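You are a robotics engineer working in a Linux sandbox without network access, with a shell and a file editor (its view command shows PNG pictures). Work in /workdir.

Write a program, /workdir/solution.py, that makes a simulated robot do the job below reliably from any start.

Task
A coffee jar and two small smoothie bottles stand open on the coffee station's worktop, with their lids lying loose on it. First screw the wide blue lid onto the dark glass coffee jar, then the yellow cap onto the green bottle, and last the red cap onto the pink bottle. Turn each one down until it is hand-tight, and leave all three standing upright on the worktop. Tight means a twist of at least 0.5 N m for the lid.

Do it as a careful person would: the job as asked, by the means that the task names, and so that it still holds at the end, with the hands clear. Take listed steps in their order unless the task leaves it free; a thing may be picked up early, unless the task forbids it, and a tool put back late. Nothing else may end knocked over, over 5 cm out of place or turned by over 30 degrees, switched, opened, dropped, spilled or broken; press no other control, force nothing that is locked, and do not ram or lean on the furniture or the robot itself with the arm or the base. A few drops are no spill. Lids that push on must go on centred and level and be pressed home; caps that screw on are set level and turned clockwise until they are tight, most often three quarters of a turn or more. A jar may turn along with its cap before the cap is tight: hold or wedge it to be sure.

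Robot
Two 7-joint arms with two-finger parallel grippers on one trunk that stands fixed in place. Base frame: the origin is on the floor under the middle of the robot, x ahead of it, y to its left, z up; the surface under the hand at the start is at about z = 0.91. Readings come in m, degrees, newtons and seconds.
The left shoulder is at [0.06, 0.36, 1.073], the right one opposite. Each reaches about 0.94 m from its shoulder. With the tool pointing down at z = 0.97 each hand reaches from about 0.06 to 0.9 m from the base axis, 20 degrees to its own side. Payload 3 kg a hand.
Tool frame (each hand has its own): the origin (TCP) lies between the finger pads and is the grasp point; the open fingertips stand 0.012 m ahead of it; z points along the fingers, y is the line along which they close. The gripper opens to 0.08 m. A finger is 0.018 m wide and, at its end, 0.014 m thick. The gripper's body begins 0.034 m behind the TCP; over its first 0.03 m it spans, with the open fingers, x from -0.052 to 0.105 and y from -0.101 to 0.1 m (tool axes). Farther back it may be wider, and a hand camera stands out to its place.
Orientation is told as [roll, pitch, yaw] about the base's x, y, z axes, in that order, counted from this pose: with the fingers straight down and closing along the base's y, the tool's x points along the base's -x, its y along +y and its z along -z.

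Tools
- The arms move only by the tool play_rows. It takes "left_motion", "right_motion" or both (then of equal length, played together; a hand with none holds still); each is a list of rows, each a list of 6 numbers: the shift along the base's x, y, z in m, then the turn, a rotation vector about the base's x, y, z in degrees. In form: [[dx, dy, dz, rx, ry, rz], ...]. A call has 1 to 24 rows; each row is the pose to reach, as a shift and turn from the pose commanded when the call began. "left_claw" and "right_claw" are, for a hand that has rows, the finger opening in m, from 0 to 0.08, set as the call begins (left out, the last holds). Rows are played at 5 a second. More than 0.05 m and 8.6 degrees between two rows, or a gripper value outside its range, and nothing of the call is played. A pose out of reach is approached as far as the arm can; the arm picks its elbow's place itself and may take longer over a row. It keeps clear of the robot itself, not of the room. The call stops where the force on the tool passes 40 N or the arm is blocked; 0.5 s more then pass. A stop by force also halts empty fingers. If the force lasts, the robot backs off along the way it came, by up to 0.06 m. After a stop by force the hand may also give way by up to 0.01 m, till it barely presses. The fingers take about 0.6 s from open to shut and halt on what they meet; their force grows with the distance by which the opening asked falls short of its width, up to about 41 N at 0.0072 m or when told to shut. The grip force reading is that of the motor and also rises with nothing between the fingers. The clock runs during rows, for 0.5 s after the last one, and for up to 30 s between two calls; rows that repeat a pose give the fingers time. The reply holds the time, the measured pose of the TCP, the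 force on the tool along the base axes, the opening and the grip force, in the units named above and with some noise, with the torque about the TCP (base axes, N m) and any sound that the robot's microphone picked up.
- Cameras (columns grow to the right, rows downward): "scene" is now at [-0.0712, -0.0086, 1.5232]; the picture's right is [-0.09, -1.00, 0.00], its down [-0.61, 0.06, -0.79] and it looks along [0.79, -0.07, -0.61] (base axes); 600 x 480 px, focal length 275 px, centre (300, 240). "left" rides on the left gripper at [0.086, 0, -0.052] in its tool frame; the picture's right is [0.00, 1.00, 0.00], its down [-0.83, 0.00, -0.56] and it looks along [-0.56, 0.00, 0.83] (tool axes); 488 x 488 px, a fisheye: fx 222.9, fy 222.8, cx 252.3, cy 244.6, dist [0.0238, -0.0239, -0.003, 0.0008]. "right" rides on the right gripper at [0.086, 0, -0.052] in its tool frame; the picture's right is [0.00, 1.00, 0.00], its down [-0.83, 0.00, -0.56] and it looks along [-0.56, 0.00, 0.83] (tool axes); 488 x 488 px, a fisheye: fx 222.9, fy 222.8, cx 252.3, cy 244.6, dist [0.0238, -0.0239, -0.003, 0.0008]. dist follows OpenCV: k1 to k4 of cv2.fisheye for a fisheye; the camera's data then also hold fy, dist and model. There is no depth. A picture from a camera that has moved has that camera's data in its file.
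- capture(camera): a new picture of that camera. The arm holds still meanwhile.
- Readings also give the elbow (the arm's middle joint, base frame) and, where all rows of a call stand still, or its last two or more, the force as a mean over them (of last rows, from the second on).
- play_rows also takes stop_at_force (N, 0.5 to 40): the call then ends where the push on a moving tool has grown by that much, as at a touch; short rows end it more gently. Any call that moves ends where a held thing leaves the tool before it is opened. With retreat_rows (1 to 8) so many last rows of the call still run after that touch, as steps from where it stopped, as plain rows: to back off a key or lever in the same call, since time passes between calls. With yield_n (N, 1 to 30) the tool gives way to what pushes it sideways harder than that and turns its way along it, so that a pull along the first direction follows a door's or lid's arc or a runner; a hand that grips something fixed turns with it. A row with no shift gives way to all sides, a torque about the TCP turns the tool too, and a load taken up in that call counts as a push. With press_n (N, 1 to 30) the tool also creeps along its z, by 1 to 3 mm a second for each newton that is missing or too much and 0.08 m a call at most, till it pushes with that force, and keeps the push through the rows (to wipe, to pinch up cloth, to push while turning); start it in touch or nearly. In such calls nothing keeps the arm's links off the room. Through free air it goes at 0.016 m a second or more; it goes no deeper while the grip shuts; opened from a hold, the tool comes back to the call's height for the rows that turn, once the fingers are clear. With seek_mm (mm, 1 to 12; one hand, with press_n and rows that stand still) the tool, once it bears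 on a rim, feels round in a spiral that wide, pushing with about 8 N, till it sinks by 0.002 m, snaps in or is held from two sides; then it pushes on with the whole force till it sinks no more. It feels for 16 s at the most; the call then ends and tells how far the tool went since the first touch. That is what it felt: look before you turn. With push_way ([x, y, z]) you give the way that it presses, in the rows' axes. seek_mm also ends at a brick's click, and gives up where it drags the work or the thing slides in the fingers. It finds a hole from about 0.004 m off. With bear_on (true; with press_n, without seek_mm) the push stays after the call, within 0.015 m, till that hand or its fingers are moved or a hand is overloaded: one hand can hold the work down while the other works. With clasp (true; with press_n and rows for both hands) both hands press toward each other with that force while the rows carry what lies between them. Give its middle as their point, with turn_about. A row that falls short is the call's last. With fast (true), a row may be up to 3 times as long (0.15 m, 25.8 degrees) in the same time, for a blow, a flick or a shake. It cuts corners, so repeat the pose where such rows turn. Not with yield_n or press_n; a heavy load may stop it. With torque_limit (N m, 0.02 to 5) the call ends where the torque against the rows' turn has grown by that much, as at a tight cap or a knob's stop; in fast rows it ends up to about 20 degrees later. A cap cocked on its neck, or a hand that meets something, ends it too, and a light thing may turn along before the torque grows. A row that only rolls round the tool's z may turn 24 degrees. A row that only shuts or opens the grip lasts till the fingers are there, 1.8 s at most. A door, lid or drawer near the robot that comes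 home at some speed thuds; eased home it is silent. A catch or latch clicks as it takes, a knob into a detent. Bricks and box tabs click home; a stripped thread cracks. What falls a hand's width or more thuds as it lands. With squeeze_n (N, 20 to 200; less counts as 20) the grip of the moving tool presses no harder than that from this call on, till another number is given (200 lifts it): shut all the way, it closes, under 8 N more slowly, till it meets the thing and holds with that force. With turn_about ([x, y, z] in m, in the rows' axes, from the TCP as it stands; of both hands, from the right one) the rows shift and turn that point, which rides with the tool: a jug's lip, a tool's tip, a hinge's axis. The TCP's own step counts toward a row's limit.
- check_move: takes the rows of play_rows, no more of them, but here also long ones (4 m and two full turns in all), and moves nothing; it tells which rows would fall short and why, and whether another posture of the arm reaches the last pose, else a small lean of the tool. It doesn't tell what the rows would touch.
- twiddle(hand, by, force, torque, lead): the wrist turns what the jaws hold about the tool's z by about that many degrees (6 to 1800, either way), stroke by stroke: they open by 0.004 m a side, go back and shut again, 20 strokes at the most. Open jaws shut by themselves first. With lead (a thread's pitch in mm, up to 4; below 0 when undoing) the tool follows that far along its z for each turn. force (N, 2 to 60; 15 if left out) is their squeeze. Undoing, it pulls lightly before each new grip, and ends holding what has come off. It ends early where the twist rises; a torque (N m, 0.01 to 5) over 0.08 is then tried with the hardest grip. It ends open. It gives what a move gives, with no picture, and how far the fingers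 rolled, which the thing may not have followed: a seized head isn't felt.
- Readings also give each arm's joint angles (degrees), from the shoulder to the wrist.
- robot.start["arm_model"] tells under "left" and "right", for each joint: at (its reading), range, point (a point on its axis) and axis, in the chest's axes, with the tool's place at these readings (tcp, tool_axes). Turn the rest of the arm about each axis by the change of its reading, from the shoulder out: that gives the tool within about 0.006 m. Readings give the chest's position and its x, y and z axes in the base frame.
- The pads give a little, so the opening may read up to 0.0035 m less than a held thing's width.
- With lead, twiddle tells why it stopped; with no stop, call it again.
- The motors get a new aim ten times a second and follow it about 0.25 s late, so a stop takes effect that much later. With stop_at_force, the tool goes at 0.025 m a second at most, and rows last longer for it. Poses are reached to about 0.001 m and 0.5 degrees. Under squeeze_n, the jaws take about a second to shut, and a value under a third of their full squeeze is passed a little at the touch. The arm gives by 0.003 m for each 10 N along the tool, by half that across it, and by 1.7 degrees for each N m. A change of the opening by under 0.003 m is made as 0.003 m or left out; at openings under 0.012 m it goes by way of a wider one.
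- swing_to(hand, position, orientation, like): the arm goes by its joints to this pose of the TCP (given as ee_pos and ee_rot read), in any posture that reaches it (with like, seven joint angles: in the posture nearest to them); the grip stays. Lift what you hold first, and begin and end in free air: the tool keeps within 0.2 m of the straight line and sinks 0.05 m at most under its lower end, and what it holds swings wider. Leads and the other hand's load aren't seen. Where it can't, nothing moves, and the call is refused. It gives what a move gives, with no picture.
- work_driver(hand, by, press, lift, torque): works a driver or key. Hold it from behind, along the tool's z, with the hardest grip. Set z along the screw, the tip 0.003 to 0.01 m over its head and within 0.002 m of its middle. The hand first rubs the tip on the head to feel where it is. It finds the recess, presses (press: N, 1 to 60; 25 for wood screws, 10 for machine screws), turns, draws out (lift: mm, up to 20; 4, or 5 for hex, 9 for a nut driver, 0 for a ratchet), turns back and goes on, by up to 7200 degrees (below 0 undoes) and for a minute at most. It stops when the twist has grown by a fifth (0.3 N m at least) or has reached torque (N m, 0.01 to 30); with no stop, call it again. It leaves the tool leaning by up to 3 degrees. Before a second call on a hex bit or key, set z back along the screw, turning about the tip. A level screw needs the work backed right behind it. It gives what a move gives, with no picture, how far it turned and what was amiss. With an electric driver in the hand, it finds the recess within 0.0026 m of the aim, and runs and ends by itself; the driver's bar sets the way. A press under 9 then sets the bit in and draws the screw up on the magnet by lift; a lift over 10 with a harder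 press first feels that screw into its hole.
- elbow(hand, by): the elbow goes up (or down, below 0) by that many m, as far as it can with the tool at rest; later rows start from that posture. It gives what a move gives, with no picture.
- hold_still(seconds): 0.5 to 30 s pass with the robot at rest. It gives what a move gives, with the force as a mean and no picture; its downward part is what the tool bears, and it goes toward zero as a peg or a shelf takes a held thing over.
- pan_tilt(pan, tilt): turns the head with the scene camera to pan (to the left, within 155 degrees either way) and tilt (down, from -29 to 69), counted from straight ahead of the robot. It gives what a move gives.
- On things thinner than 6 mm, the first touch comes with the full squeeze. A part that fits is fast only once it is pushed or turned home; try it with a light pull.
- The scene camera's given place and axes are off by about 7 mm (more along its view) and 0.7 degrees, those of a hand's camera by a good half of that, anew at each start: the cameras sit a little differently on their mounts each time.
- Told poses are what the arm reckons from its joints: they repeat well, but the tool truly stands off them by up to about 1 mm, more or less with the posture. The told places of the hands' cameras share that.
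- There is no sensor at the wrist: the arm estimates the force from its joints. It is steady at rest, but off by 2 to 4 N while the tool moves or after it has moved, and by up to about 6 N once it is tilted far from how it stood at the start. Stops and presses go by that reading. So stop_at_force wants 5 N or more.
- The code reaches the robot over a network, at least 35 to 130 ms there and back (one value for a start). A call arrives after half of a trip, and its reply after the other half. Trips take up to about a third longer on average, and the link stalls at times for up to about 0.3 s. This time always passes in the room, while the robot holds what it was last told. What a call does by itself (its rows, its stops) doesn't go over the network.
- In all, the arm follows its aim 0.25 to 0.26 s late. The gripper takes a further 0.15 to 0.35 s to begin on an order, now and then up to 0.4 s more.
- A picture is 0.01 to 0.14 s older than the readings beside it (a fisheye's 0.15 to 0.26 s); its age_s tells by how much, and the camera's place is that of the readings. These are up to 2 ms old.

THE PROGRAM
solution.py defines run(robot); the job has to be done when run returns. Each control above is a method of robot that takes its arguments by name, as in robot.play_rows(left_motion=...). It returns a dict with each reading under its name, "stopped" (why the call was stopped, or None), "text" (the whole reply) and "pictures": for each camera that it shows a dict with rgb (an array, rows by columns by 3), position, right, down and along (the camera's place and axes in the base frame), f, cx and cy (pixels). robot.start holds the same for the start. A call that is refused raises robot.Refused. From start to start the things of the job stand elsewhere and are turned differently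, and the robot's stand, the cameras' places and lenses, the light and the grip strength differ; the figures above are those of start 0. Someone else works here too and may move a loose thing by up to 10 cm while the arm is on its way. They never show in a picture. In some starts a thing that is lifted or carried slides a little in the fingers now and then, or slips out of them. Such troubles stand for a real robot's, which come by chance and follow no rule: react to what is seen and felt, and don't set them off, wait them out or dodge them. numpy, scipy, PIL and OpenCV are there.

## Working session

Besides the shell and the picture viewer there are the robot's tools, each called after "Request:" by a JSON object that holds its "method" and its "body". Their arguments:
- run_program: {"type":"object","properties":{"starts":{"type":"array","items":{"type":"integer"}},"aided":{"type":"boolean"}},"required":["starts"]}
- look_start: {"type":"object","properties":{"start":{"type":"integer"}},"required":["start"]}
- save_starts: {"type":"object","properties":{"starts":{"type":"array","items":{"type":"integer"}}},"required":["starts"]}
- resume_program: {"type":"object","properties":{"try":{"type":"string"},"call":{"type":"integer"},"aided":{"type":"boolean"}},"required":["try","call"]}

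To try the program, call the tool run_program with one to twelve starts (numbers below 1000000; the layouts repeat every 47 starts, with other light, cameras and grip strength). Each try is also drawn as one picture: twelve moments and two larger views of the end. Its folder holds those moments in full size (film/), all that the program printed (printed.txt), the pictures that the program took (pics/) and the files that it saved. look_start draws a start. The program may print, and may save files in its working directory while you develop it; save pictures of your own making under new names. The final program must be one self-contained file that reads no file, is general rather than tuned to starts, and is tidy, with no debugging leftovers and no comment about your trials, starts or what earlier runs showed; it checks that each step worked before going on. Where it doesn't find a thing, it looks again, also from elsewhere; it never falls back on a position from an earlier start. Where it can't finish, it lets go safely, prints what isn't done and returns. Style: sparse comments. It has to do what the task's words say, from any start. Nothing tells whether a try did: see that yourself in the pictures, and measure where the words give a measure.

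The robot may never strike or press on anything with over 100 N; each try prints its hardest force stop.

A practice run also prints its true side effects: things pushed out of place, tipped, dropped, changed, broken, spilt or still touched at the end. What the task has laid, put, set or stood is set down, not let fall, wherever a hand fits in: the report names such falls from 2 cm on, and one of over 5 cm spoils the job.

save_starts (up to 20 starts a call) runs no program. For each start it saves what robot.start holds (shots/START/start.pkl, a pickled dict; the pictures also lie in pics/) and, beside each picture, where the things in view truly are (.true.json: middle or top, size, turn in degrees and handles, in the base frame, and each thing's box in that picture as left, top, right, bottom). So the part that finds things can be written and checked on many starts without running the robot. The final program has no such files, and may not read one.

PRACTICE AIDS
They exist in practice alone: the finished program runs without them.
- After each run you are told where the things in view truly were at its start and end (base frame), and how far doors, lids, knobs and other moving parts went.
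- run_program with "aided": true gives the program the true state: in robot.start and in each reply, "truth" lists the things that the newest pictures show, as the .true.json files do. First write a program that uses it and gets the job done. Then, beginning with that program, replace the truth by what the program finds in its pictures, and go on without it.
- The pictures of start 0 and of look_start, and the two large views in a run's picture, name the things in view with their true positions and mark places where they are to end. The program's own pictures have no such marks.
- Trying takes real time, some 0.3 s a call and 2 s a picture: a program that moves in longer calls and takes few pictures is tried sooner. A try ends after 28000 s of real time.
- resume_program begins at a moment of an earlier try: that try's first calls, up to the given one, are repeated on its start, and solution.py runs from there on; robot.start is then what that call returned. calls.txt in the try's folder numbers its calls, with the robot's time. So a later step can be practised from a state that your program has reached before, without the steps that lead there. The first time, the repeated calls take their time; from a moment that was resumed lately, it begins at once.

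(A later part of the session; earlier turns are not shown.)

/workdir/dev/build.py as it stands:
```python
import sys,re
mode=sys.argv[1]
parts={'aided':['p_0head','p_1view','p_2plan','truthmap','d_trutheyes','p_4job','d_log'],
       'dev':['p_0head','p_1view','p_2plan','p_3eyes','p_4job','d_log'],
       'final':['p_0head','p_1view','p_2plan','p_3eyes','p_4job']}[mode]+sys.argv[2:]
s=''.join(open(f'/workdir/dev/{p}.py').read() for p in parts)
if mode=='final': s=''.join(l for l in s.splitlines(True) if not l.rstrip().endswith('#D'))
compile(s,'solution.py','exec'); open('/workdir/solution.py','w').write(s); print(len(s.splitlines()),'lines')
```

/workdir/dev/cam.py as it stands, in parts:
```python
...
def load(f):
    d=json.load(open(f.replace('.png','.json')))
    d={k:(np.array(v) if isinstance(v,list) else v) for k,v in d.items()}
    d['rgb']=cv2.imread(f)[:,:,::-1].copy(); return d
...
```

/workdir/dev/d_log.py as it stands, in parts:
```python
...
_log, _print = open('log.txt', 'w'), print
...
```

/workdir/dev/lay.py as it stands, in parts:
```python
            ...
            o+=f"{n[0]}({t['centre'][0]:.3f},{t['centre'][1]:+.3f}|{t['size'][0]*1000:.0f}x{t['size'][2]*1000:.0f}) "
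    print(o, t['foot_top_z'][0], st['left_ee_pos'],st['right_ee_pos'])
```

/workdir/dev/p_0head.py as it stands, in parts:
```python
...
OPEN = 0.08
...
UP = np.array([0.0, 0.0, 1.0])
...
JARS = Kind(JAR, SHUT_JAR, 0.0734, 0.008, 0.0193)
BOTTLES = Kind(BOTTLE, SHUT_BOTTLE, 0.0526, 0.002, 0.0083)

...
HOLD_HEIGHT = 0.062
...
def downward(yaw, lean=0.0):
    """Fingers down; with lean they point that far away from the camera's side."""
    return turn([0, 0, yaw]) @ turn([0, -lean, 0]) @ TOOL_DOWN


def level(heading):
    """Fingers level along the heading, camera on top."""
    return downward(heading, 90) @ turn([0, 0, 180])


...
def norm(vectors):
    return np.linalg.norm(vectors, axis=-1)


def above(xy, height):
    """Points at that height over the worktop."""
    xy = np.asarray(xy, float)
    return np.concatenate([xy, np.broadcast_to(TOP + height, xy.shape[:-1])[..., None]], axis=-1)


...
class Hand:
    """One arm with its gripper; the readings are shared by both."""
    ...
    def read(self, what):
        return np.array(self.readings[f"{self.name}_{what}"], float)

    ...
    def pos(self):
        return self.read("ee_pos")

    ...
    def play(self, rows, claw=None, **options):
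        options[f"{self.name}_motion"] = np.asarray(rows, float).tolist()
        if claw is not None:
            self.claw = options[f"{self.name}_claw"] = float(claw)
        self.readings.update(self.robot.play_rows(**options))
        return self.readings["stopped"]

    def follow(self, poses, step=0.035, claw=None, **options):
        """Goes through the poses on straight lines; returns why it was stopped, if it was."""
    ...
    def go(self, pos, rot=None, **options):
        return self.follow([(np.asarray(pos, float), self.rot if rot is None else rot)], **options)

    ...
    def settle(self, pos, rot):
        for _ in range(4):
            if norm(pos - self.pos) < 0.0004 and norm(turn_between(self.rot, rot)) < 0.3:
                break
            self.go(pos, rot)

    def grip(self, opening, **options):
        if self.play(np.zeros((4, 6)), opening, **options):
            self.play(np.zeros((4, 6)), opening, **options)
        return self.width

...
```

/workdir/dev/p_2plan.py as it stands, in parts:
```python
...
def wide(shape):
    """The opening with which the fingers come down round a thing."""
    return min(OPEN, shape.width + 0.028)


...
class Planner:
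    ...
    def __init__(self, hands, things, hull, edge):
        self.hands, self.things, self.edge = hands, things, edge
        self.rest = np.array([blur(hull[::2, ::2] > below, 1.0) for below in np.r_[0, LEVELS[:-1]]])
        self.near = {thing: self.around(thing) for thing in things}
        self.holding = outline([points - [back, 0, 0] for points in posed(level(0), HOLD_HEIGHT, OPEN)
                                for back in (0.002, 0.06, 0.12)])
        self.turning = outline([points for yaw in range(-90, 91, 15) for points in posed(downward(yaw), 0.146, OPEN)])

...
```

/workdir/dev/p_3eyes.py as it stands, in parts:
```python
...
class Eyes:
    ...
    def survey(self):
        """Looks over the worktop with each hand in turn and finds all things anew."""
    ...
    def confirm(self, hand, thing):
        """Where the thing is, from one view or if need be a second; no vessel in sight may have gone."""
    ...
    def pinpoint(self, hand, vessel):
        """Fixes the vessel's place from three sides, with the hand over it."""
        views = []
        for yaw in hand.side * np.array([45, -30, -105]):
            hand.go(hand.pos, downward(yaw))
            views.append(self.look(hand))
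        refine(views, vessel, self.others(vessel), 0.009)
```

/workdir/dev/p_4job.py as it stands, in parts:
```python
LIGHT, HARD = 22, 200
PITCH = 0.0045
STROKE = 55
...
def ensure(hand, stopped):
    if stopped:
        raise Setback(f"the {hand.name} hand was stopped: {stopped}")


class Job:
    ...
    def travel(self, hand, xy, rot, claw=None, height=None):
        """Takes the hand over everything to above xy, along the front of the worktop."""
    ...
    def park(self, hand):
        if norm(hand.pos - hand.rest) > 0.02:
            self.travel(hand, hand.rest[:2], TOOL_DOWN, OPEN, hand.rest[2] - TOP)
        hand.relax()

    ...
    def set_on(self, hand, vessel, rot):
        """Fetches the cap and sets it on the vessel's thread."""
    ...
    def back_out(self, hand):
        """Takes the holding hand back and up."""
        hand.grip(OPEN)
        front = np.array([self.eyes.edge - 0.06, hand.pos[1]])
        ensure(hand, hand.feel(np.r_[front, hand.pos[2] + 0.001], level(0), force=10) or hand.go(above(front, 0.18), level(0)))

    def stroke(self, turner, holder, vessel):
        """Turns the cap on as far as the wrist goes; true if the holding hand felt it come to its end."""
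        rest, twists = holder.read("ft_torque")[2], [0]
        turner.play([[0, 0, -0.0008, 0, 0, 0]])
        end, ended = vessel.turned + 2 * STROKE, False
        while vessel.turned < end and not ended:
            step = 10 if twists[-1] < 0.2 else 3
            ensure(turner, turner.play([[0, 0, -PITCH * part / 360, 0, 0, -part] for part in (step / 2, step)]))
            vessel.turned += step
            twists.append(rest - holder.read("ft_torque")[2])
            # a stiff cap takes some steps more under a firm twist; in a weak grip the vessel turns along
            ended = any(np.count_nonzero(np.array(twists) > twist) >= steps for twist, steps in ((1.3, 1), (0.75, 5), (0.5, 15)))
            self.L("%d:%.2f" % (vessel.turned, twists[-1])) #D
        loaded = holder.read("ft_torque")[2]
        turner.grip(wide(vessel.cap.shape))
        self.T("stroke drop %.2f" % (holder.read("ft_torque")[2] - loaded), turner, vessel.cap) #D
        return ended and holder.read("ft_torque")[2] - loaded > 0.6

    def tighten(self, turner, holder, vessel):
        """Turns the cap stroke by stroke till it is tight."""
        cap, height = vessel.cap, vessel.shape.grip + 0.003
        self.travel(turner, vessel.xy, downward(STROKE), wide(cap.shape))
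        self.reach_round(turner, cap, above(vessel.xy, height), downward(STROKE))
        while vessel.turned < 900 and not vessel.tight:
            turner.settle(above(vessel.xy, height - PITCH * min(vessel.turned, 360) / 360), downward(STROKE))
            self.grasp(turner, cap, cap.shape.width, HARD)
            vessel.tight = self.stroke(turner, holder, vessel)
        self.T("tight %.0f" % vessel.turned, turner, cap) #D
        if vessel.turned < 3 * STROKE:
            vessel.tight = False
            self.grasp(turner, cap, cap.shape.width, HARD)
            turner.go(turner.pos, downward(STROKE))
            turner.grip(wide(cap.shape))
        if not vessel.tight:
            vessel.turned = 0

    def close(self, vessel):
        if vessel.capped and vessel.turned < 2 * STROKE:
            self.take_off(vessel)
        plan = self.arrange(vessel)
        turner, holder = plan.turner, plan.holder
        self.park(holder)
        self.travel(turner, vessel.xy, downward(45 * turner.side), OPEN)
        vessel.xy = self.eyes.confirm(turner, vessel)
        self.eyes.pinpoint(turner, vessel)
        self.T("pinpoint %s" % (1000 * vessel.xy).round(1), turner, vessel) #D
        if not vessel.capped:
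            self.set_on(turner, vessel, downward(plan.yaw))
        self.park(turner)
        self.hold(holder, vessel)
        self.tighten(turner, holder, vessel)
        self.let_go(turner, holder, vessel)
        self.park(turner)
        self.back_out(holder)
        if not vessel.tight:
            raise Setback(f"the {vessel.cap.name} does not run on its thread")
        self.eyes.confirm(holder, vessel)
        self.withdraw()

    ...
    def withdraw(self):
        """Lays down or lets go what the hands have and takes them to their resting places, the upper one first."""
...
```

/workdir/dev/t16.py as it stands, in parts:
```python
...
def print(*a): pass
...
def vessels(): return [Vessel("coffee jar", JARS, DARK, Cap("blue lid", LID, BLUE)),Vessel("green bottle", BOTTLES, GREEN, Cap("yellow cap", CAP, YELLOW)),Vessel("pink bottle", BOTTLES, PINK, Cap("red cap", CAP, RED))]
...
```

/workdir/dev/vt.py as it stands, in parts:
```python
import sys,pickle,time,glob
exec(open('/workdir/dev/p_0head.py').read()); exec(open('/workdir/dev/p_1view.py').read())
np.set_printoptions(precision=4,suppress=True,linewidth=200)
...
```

```bash
cd /workdir; python - <<'EOF'
def rep(a,b):
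    global s
    assert s.count(a)==1,(s.count(a),a)
    s=s.replace(a,b)
p='dev/p_0head.py'; s=open(p).read()
rep('0.0526, 0.002, 0.0083)','0.0526, 0.0085, 0.0083)')
open(p,'w').write(s)
p='dev/p_2plan.py'; s=open(p).read()
rep('for back in (0.002, 0.06, 0.12)','for back in (0.006, 0.06, 0.12)')
open(p,'w').write(s)
p='dev/p_4job.py'; s=open(p).read()
rep('''        self.travel(turner, vessel.xy, downward(45 * turner.side), OPEN)
        vessel.xy = self.eyes.confirm(turner, vessel)
        self.eyes.pinpoint(turner, vessel)
        self.T("pinpoint %s" % (1000 * vessel.xy).round(1), turner, vessel) #D
        if not vessel.capped:
            self.set_on(turner, vessel, downward(plan.yaw))
''','''        if not vessel.capped:
            self.locate(turner, vessel)
            self.set_on(turner, vessel, downward(plan.yaw))
        self.locate(turner, vessel)
''')
rep('''    def close(self, vessel):
''','''    def locate(self, hand, vessel):
        self.travel(hand, vessel.xy, downward(45 * hand.side), OPEN)
        vessel.xy = self.eyes.confirm(hand, vessel)
        self.eyes.pinpoint(hand, vessel)
        self.T("pinpoint %s" % (1000 * vessel.xy).round(1), hand, vessel) #D

    def close(self, vessel):
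''')
a=s.index('    def stroke('); b=s.index('    def tighten(')
s=s[:a]+'''    def stroke(self, turner, holder, vessel):
        """Turns the cap on by one stroke; true if the holding hand felt it come to its end."""
        rest, twists = holder.read("ft_torque")[2], np.zeros(1)
        turner.play([[0, 0, -0.0008, 0, 0, 0]])
        end, ended = vessel.turned + 2 * STROKE, False
        while vessel.turned < end and not ended:
            step = 10 if twists.max() < 0.25 else 3
            ensure(turner, turner.play([[0, 0, -PITCH * part / 360, 0, 0, -part] for part in (step / 2, step)]))
            vessel.turned += step
            twists = np.append(twists, rest - holder.read("ft_torque")[2])
            # a stiff cap goes on a little under a firm twist, and a weak grip slips before the twist is hard
            ended = twists[-1] > 1.25 or (twists > 0.75).sum() >= 5 or (twists[:-14] > 0.5).any()
            self.L("%d:%.2f" % (vessel.turned, twists[-1])) #D
        loaded = holder.read("ft_torque")[2]
        turner.grip(wide(vessel.cap.shape))
        self.T("stroke drop %.2f" % (holder.read("ft_torque")[2] - loaded), turner, vessel.cap) #D
        return ended and twists.max() > 0.7 and holder.read("ft_torque")[2] - loaded > 0.4

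'''+s[b:]
open(p,'w').write(s)
EOF
for s in 23 22; do grep "opened pull" runs/037_start$s/log.txt | tail -1 | cut -c1-60; done; awk '$2>345 && $2<356' runs/037_start23/calls.txt | tr '\n' ';'; echo;  awk '$2>420 && $2<427' runs/037_start22/calls.txt | tr '\n' ';'
```

```text
 356 r pin x opened pull 12.2 p[555.3 196.9 972.3] F[5.5 9.3
 424 r pin x opened pull 11.7 p[570.4 -21.4 971.4] F[1.9 12.
258 346.4 s play_rows;259 347.2 s play_rows;260 348.0 s play_rows;261 348.8 s play_rows;262 351.0 s play_rows;263 353.8 s play_rows;264 355.6 s play_rows;265 355.7 s capture;
326 422.6 s play_rows;327 424.4 s play_rows;328 424.4 s capture;329 425.8 s play_rows;330 426.5 s play_rows;
```

```bash
cd /workdir; cat > dev/x10.py <<'EOF'


def run(robot):
    rd = dict(robot.start); h = Hand(robot, rd, 'right'); u = Hand(robot, rd, 'left'); u.claw = 0
    def S(tag, end='\n'):
        T = [t for t in robot.capture(camera=h.name)['truth'] if t['name'] == 'smoothie bottle' and norm(t['centre'][:2] - h.pos[:2]) < .06]
        _print(tag, h.read('force').round().astype(int), *['%s t%d' % (((t['centre'] - h.pos) * 1000).round(0)[:2], t['tilt']) for t in T], 'u%.0f' % (u.width * 1000), end=end)
    S('start')
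    u.grip(0, squeeze_n=200)
    #EXP
    for way in ([0, -1, 0], [0, 1, 0], [0, -1, 0], [0, 1, 0], [0, -1, 0]):
        way = np.array(way); peak = 0
        for k in range(1, 14):
            st = h.play([np.r_[0.004 * way, 0, 0, 0]])
            f = -h.read('force') @ way; peak = max(peak, f)
            if st or f > 33 or f < peak - 8: break
        S('%s k%d peak%.0f %s' % (way[1], k, peak, st and st[:20]), ' -> ')
        h.play([np.r_[-0.004 * j * way, 0, 0, 0] for j in range(1, k + 1)]); S('back')
EOF
python dev/build.py dev x10
```

```text
1362 lines
```

Request:
{"method": "resume_program", "body": {"try": "037_start23", "call": 264, "aided": true}}

```text
start 23: the program ran to its end; ended at 398 s after 54 calls; force stops 0; side effects: smoothie bottle is still touched; smoothie bottle/cap is still touched; picture: runs/038_start23/film.png
truly, at the start (base frame, m): coffee jar middle [0.695, -0.188, 0.991], turned -159.0 degrees; smoothie bottle middle [0.59, -0.048, 0.984], turned -129.0 degrees; smoothie bottle middle [0.749, 0.239, 0.984], turned 84.0 degrees; lid middle [0.58, 0.05, 0.917], turned 90.0 degrees; pod coffee brewer lid middle [0.866, 0.195, 1.156], turned to -0.0 degrees (shut 0.0, open 100.0); slice of bread middle [0.626, 0.26, 0.923]; side plate middle [0.625, 0.26, 0.92], turned 90.0 degrees; lid middle [0.59, -0.27, 0.923], turned 90.0 degrees; sugar bowl lid middle [0.785, -0.025, 0.986], turned 90.0 degrees; lid middle [0.58, -0.14, 0.917], turned 90.0 degrees; coffee pod middle [0.64, 0.38, 0.928], turned -90.0 degrees; sugar bowl middle [0.785, -0.025, 0.942], turned 90.0 degrees; pod coffee brewer brew button middle [0.966, 0.155, 1.147], slid to -0.0 (shut 0.0, open 0.003); coffee pod middle [0.62, 0.44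, 0.928], turned -90.0 degrees; pod coffee brewer power button middle [0.966, 0.235, 1.147], slid to -0.0 (shut 0.0, open 0.003); toaster browning dial middle [0.808, 0.37, 0.948], turned to 100.0 degrees (shut 0.0, open 250.0)
truly, at the end (base frame, m): coffee jar middle [0.695, -0.188, 0.991], turned -159.0 degrees; smoothie bottle middle [0.59, -0.048, 0.984], turned -129.0 degrees; smoothie bottle middle [0.552, 0.184, 0.985], turned 57.0 degrees; lid middle [0.552, 0.187, 1.055], turned -116.0 degrees; slice of bread middle [0.639, 0.28, 0.923]; side plate middle [0.638, 0.28, 0.92], turned 83.0 degrees; coffee pod middle [0.64, 0.38, 0.928], turned -90.0 degrees; coffee pod middle [0.62, 0.44, 0.928], turned -90.0 degrees; top coffee station drawer middle [0.763, 0.179, 0.787], slid to 0.0 (shut 0.0, open 0.475); toaster browning dial middle [0.808, 0.37, 0.948], turned to 100.0 degrees (shut 0.0, open 250.0); sugar bowl lid middle [0.785, -0.025, 0.986], turned 90.0 degrees; sugar bowl middle [0.785, -0.025, 0.942], turned 90.0 degrees; pod coffee brewer lid middle [0.866, 0.195, 1.156], turned to -0.0 degrees (shut 0.0, open 100.0); lid middle [0.58, -0.14, 0.917], turned 90.0 degrees; toaster cancel button middle [0.811, 0.43, 0.948], slid to -0.0 (shut 0.0, open 0.002); second coffee station drawer middle [0.763, 0.179, 0.641], slid to 0.0 (shut 0.0, open 0.475)
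truly, parts that move: pod coffee brewer lid turns from 0 (shut) to 100 (open) degrees: -0 at the start, -0 to -0 on the way, -0 at the end; pod coffee brewer brew button slides from 0 (shut) to 3 (open) mm: -0 at the start, -0 to -0 on the way, -0 at the end; pod coffee brewer power button slides from 0 (shut) to 3 (open) mm: -0 at the start, -0 to -0 on the way, -0 at the end; toaster browning dial turns from 0 (shut) to 250 (open) degrees: 100 at the start, 100 to 100 on the way, 100 at the end; toaster lever slides from 0 (shut) to 76 (open) mm: -0 at the start, -0 to -0 on the way, -0 at the end; kettle lid turns from 0 (shut) to 82 (open) degrees: -0 at the start, -0 to -0 on the way, -0 at the end; kettle switch turns from 0 (shut) to 14 (open) degrees: 0 at the start, 0 to 0 on the way, 0 at the end; top coffee station drawer slides from 0 (shut) to 475 (open) mm: 0 at the start, 0 to 0 on the way, 0 at the end
start [ 6  9 -2] [-3 -12] t1 u40
-1 k6 peak34 None [13 34 -1] [-3 -10] t4 u40 -> back [8 7 1] [-4 -11] t2 u40
1 k10 peak38 None [ -2 -38   4] [-5 -13] t2 u40 -> back [ 7 11  0] [-4 -12] t1 u40
-1 k6 peak34 None [10 34 -1] [-3 -10] t4 u40 -> back [5 4 1] [-4 -12] t2 u40
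1 k9 peak35 None [ -1 -35   8] [-5 -12] t1 u40 -> back [ 7 10  2] [-4 -11] t1 u40
-1 k6 peak34 None [12 34 -1] [-3 -9] t4 u40 -> back [7 4 2] [-4 -11] t3 u40
```

```bash
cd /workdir
python - <<'EOF'
s=open('dev/x10.py').read().split('    #EXP')[0]+'''    #EXP
    def push(way, limit=30, hand=h, n=12):
        way = np.array(way); peak = 0
        for k in range(1, n + 1):
            st = hand.play([np.r_[0.004 * way, 0, 0, 0]])
            f = -hand.read('force') @ way; peak = max(peak, f)
            if st or f > limit or f < peak - 8: break
        S('%s k%d peak%.0f %s' % (way, k, peak, st and st[:20]), ' -> ')
        hand.play([np.r_[-0.004 * j * way, 0, 0, 0] for j in range(1, k + 1)]); S('back')
    push([0, 0, -1], 30, n=5); push([0, 0, 1], 30, n=6); push([0, -1, 0], 32)
    u.play([[0, 0, -0.003, 0, 0, 0]])
    push([1, 0, 0], 22, n=6); push([-1, 0, 0], 22, n=6); push([0, -1, 0], 32)
    for a in (-8, -8, 8, 8, 8, 8, -8, -8):
        h.play([[0, 0, 0, 0, 0, a / 2], [0, 0, 0, 0, 0, a]]); S('yaw%d Tz%.1f' % (a, h.read('ft_torque')[2]))
    push([0, -1, 0], 32)
'''
open('dev/x10.py','w').write(s)
EOF
python dev/build.py dev x10
```

```text
1368 lines
```

Request:
{"method": "resume_program", "body": {"try": "037_start23", "call": 264, "aided": true}}

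```text
start 23: the program ran to its end; ended at 402 s after 68 calls; force stops 2, the hardest at 40 N; side effects: smoothie bottle was pushed out of place; smoothie bottle is still touched; smoothie bottle/cap is still touched; picture: runs/039_start23/film.png
truly, at the start (base frame, m): coffee jar middle [0.695, -0.188, 0.991], turned -159.0 degrees; smoothie bottle middle [0.59, -0.048, 0.984], turned -129.0 degrees; smoothie bottle middle [0.749, 0.239, 0.984], turned 84.0 degrees; lid middle [0.58, 0.05, 0.917], turned 90.0 degrees; pod coffee brewer lid middle [0.866, 0.195, 1.156], turned to -0.0 degrees (shut 0.0, open 100.0); slice of bread middle [0.626, 0.26, 0.923]; side plate middle [0.625, 0.26, 0.92], turned 90.0 degrees; lid middle [0.59, -0.27, 0.923], turned 90.0 degrees; sugar bowl lid middle [0.785, -0.025, 0.986], turned 90.0 degrees; lid middle [0.58, -0.14, 0.917], turned 90.0 degrees; coffee pod middle [0.64, 0.38, 0.928], turned -90.0 degrees; sugar bowl middle [0.785, -0.025, 0.942], turned 90.0 degrees; pod coffee brewer brew button middle [0.966, 0.155, 1.147], slid to -0.0 (shut 0.0, open 0.003); coffee pod middle [0.62, 0.44, 0.928], turned -90.0 degrees; pod coffee brewer power button middle [0.966, 0.235, 1.147], slid to -0.0 (shut 0.0, open 0.003); toaster browning dial middle [0.808, 0.37, 0.948], turned to 100.0 degrees (shut 0.0, open 250.0)
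truly, at the end (base frame, m): coffee jar middle [0.695, -0.188, 0.991], turned -159.0 degrees; smoothie bottle middle [0.59, -0.048, 0.984], turned -129.0 degrees; smoothie bottle middle [0.552, 0.187, 0.993], turned 59.0 degrees; lid middle [0.553, 0.185, 1.063], turned -115.0 degrees; slice of bread middle [0.633, 0.274, 0.923]; side plate middle [0.632, 0.274, 0.92], turned 84.0 degrees; coffee pod middle [0.64, 0.38, 0.928], turned -90.0 degrees; coffee pod middle [0.62, 0.44, 0.928], turned -90.0 degrees; top coffee station drawer middle [0.763, 0.179, 0.787], slid to 0.0 (shut 0.0, open 0.475); toaster browning dial middle [0.808, 0.37, 0.948], turned to 100.0 degrees (shut 0.0, open 250.0); sugar bowl lid middle [0.785, -0.025, 0.986], turned 90.0 degrees; pod coffee brewer lid middle [0.866, 0.195, 1.156], turned to -0.0 degrees (shut 0.0, open 100.0); sugar bowl middle [0.785, -0.025, 0.942], turned 90.0 degrees; lid middle [0.58, -0.14, 0.917], turned 90.0 degrees; toaster cancel button middle [0.811, 0.43, 0.948], slid to -0.0 (shut 0.0, open 0.002); second coffee station drawer middle [0.763, 0.179, 0.641], slid to 0.0 (shut 0.0, open 0.475)
truly, parts that move: pod coffee brewer lid turns from 0 (shut) to 100 (open) degrees: -0 at the start, -0 to -0 on the way, -0 at the end; pod coffee brewer brew button slides from 0 (shut) to 3 (open) mm: -0 at the start, -0 to -0 on the way, -0 at the end; pod coffee brewer power button slides from 0 (shut) to 3 (open) mm: -0 at the start, -0 to -0 on the way, -0 at the end; toaster browning dial turns from 0 (shut) to 250 (open) degrees: 100 at the start, 100 to 100 on the way, 100 at the end; top coffee station drawer slides from 0 (shut) to 475 (open) mm: 0 at the start, 0 to 0 on the way, 0 at the end; toaster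 cancel button slides from 0 (shut) to 2 (open) mm: -0 at the start, -0 to -0 on the way, -0 at the end; second coffee station drawer slides from 0 (shut) to 475 (open) mm: 0 at the start, 0 to 0 on the way, 0 at the end
start [ 6  9 -2] [-3 -12] t1 u40
[ 0  0 -1] k5 peak27 stopped in row 1 (ri [ 5 -3  1] [-4 -12] t1 u40 -> back [  7  -1 -22] [-4 -12] t1 u40
[0 0 1] k2 peak30 None [  9  -1 -30] [-3 -12] t1 u40 -> back [  7  -1 -23] [-4 -12] t1 u40
[ 0 -1  0] k7 peak23 stopped in row 1 (ri [ 8 -1 -6] [-4 -10] t4 u40 -> back [  1 -29  -4] [-5 -11] t1 u40
[1 0 0] k6 peak18 None [-18 -33  -4] [-7 -12] t2 u40 -> back [  5 -29  -9] [-5 -12] t0 u40
[-1  0  0] k6 peak21 None [ 21 -27 -10] [-1 -12] t3 u40 -> back [ -1 -28  -7] [-2 -13] t0 u40
[ 0 -1  0] k1 peak0 None [ -2 -24  -8] [-1 -12] t0 u40 -> back [ -1 -28  -8] [-2 -12] t1 u40
yaw-8 Tz0.3 [  3 -28  -8] [-7 -10] t1 u40
yaw-8 Tz1.1 [  4 -30  -8] [-9 -9] t2 u40
yaw8 Tz0.4 [  0 -29  -8] [-5 -11] t1 u40
yaw8 Tz0.1 [ -4 -28  -7] [-1 -13] t1 u40
yaw8 Tz-0.7 [ -5 -25  -8] [3 -12] t1 u40
yaw8 Tz-0.6 [ -4 -25  -9] [5 -12] t2 u40
yaw-8 Tz0.2 [ -2 -27  -8] [-0 -12] t2 u40
yaw-8 Tz0.4 [  4 -26  -9] [-4 -11] t2 u40
[ 0 -1  0] k1 peak0 None [  6 -23  -9] [-4 -12] t1 u40 -> back [  5 -26  -8] [-5 -11] t2 u40
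```

```bash
cd /workdir
python - <<'EOF'
def rep(a,b):
    global s
    assert s.count(a)==1,(s.count(a),a)
    s=s.replace(a,b)
p='dev/p_4job.py'; s=open(p).read()
rep('''        turner.grip(wide(vessel.cap.shape))
        self.park(turner)
        raise Stuck''','''        turner.grip(OPEN)
        turner.go(turner.pos + 0.06 * UP, step=0.01)
        raise Stuck''')
open(p,'w').write(s)
import pickle
print({k:int(pickle.load(open(f'shots/{k}/start.pkl','rb'))['left_ee_pos'][0]*1e4)%3 for k in range(31,47)})
EOF
cat > dev/x9.py <<'EOF'


def _run(robot):
    key = int(robot.start['left_ee_pos'][0] * 1e4)
    job = Job(robot); jar = key % 3 == 0; v = job.vessels[0 if jar else 2]; rng = np.random.default_rng(key)
    class Done(Exception): pass
    hands = []
    real = job.let_go
    def first(turner, holder, vessel):
        hands[:] = turner, holder
        real(turner, holder, vessel)
        raise Done
    job.let_go = first
    for _ in range(4):
        try:
            job.withdraw(); job.eyes.survey(); job.close(v)
        except Setback as e: print('Looking again:', e)
        except Done: break
    u, h = hands
    def B():
        T = [t for t in robot.capture(camera=h.name)['truth'] if t['name'] == ('coffee jar' if jar else 'smoothie bottle') and norm(t['centre'][:2] - u.pos[:2]) < .04][0]
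        return np.array(T['centre'][:2]), T['yaw'], T['tilt']
    z = v.shape.grip; spot = v.xy; W = wide(v.cap.shape)
    for n in range(40):
        xy, yaw, tilt = B()
        if tilt > 2: print('TILTED'); break
        h.go(above(spot - [0.05, 0], HOLD_HEIGHT), level(0))
        u.settle(above(xy, z), downward(30)); u.grip(0, squeeze_n=HARD if jar else LIGHT)
        R = downward(rng.uniform(0, 30))
        u.follow([(above(xy, z + .003), u.rot), (above(spot, z + .003), R), (above(spot, z), R)], step=0.004); u.grip(W)
        xy, yaw, tilt = B()
        back = rng.choice([0.007, 0.009, 0.011] if jar else [0.006, 0.008, 0.010])
        h.settle(above(xy - [0.05, 0], HOLD_HEIGHT), level(0))
        h.go(above(xy - [back, 0], HOLD_HEIGHT), level(0), step=0.012)
        h.settle(above(xy - [back, 0] + rng.normal(0, 0.0005, 2), HOLD_HEIGHT), level(0))
        w0 = h.grip(0, squeeze_n=HARD); xy0, yaw0, _ = B(); p0 = h.pos
        u.settle(above(xy + rng.normal(0, 0.0008, 2), z), downward(STROKE)); u.grip(0, squeeze_n=HARD)
        v.turned = 0
        ok = job.stroke(u, h, v)
        xy1, yaw1, _ = B()
        print('CYC %d back %.0f ph %d slip %d w %.1f>%.1f x %.1f>%.1f turned %d ok %d N %.0f' % (n, back * 1000, yaw0 % 30, (yaw1 - yaw0 + 180) % 360 - 180, w0 * 1000, h.width * 1000, (xy0 - p0[:2])[0] * 1000, (xy1 - h.pos[:2])[0] * 1000, v.turned, ok, h.read('grasp_force')))
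        real(u, h, v)
        xy2, _, t2 = B(); print('AFTER', ((xy2 - xy1) * 1000).round(), t2)
    job.park(u); job.back_out(h); job.withdraw()
EOF
python dev/build.py dev x9
```

```text
{31: 0, 32: 2, 33: 1, 34: 2, 35: 0, 36: 2, 37: 1, 38: 2, 39: 0, 40: 1, 41: 2, 42: 0, 43: 0, 44: 1, 45: 2, 46: 0}
1388 lines
```

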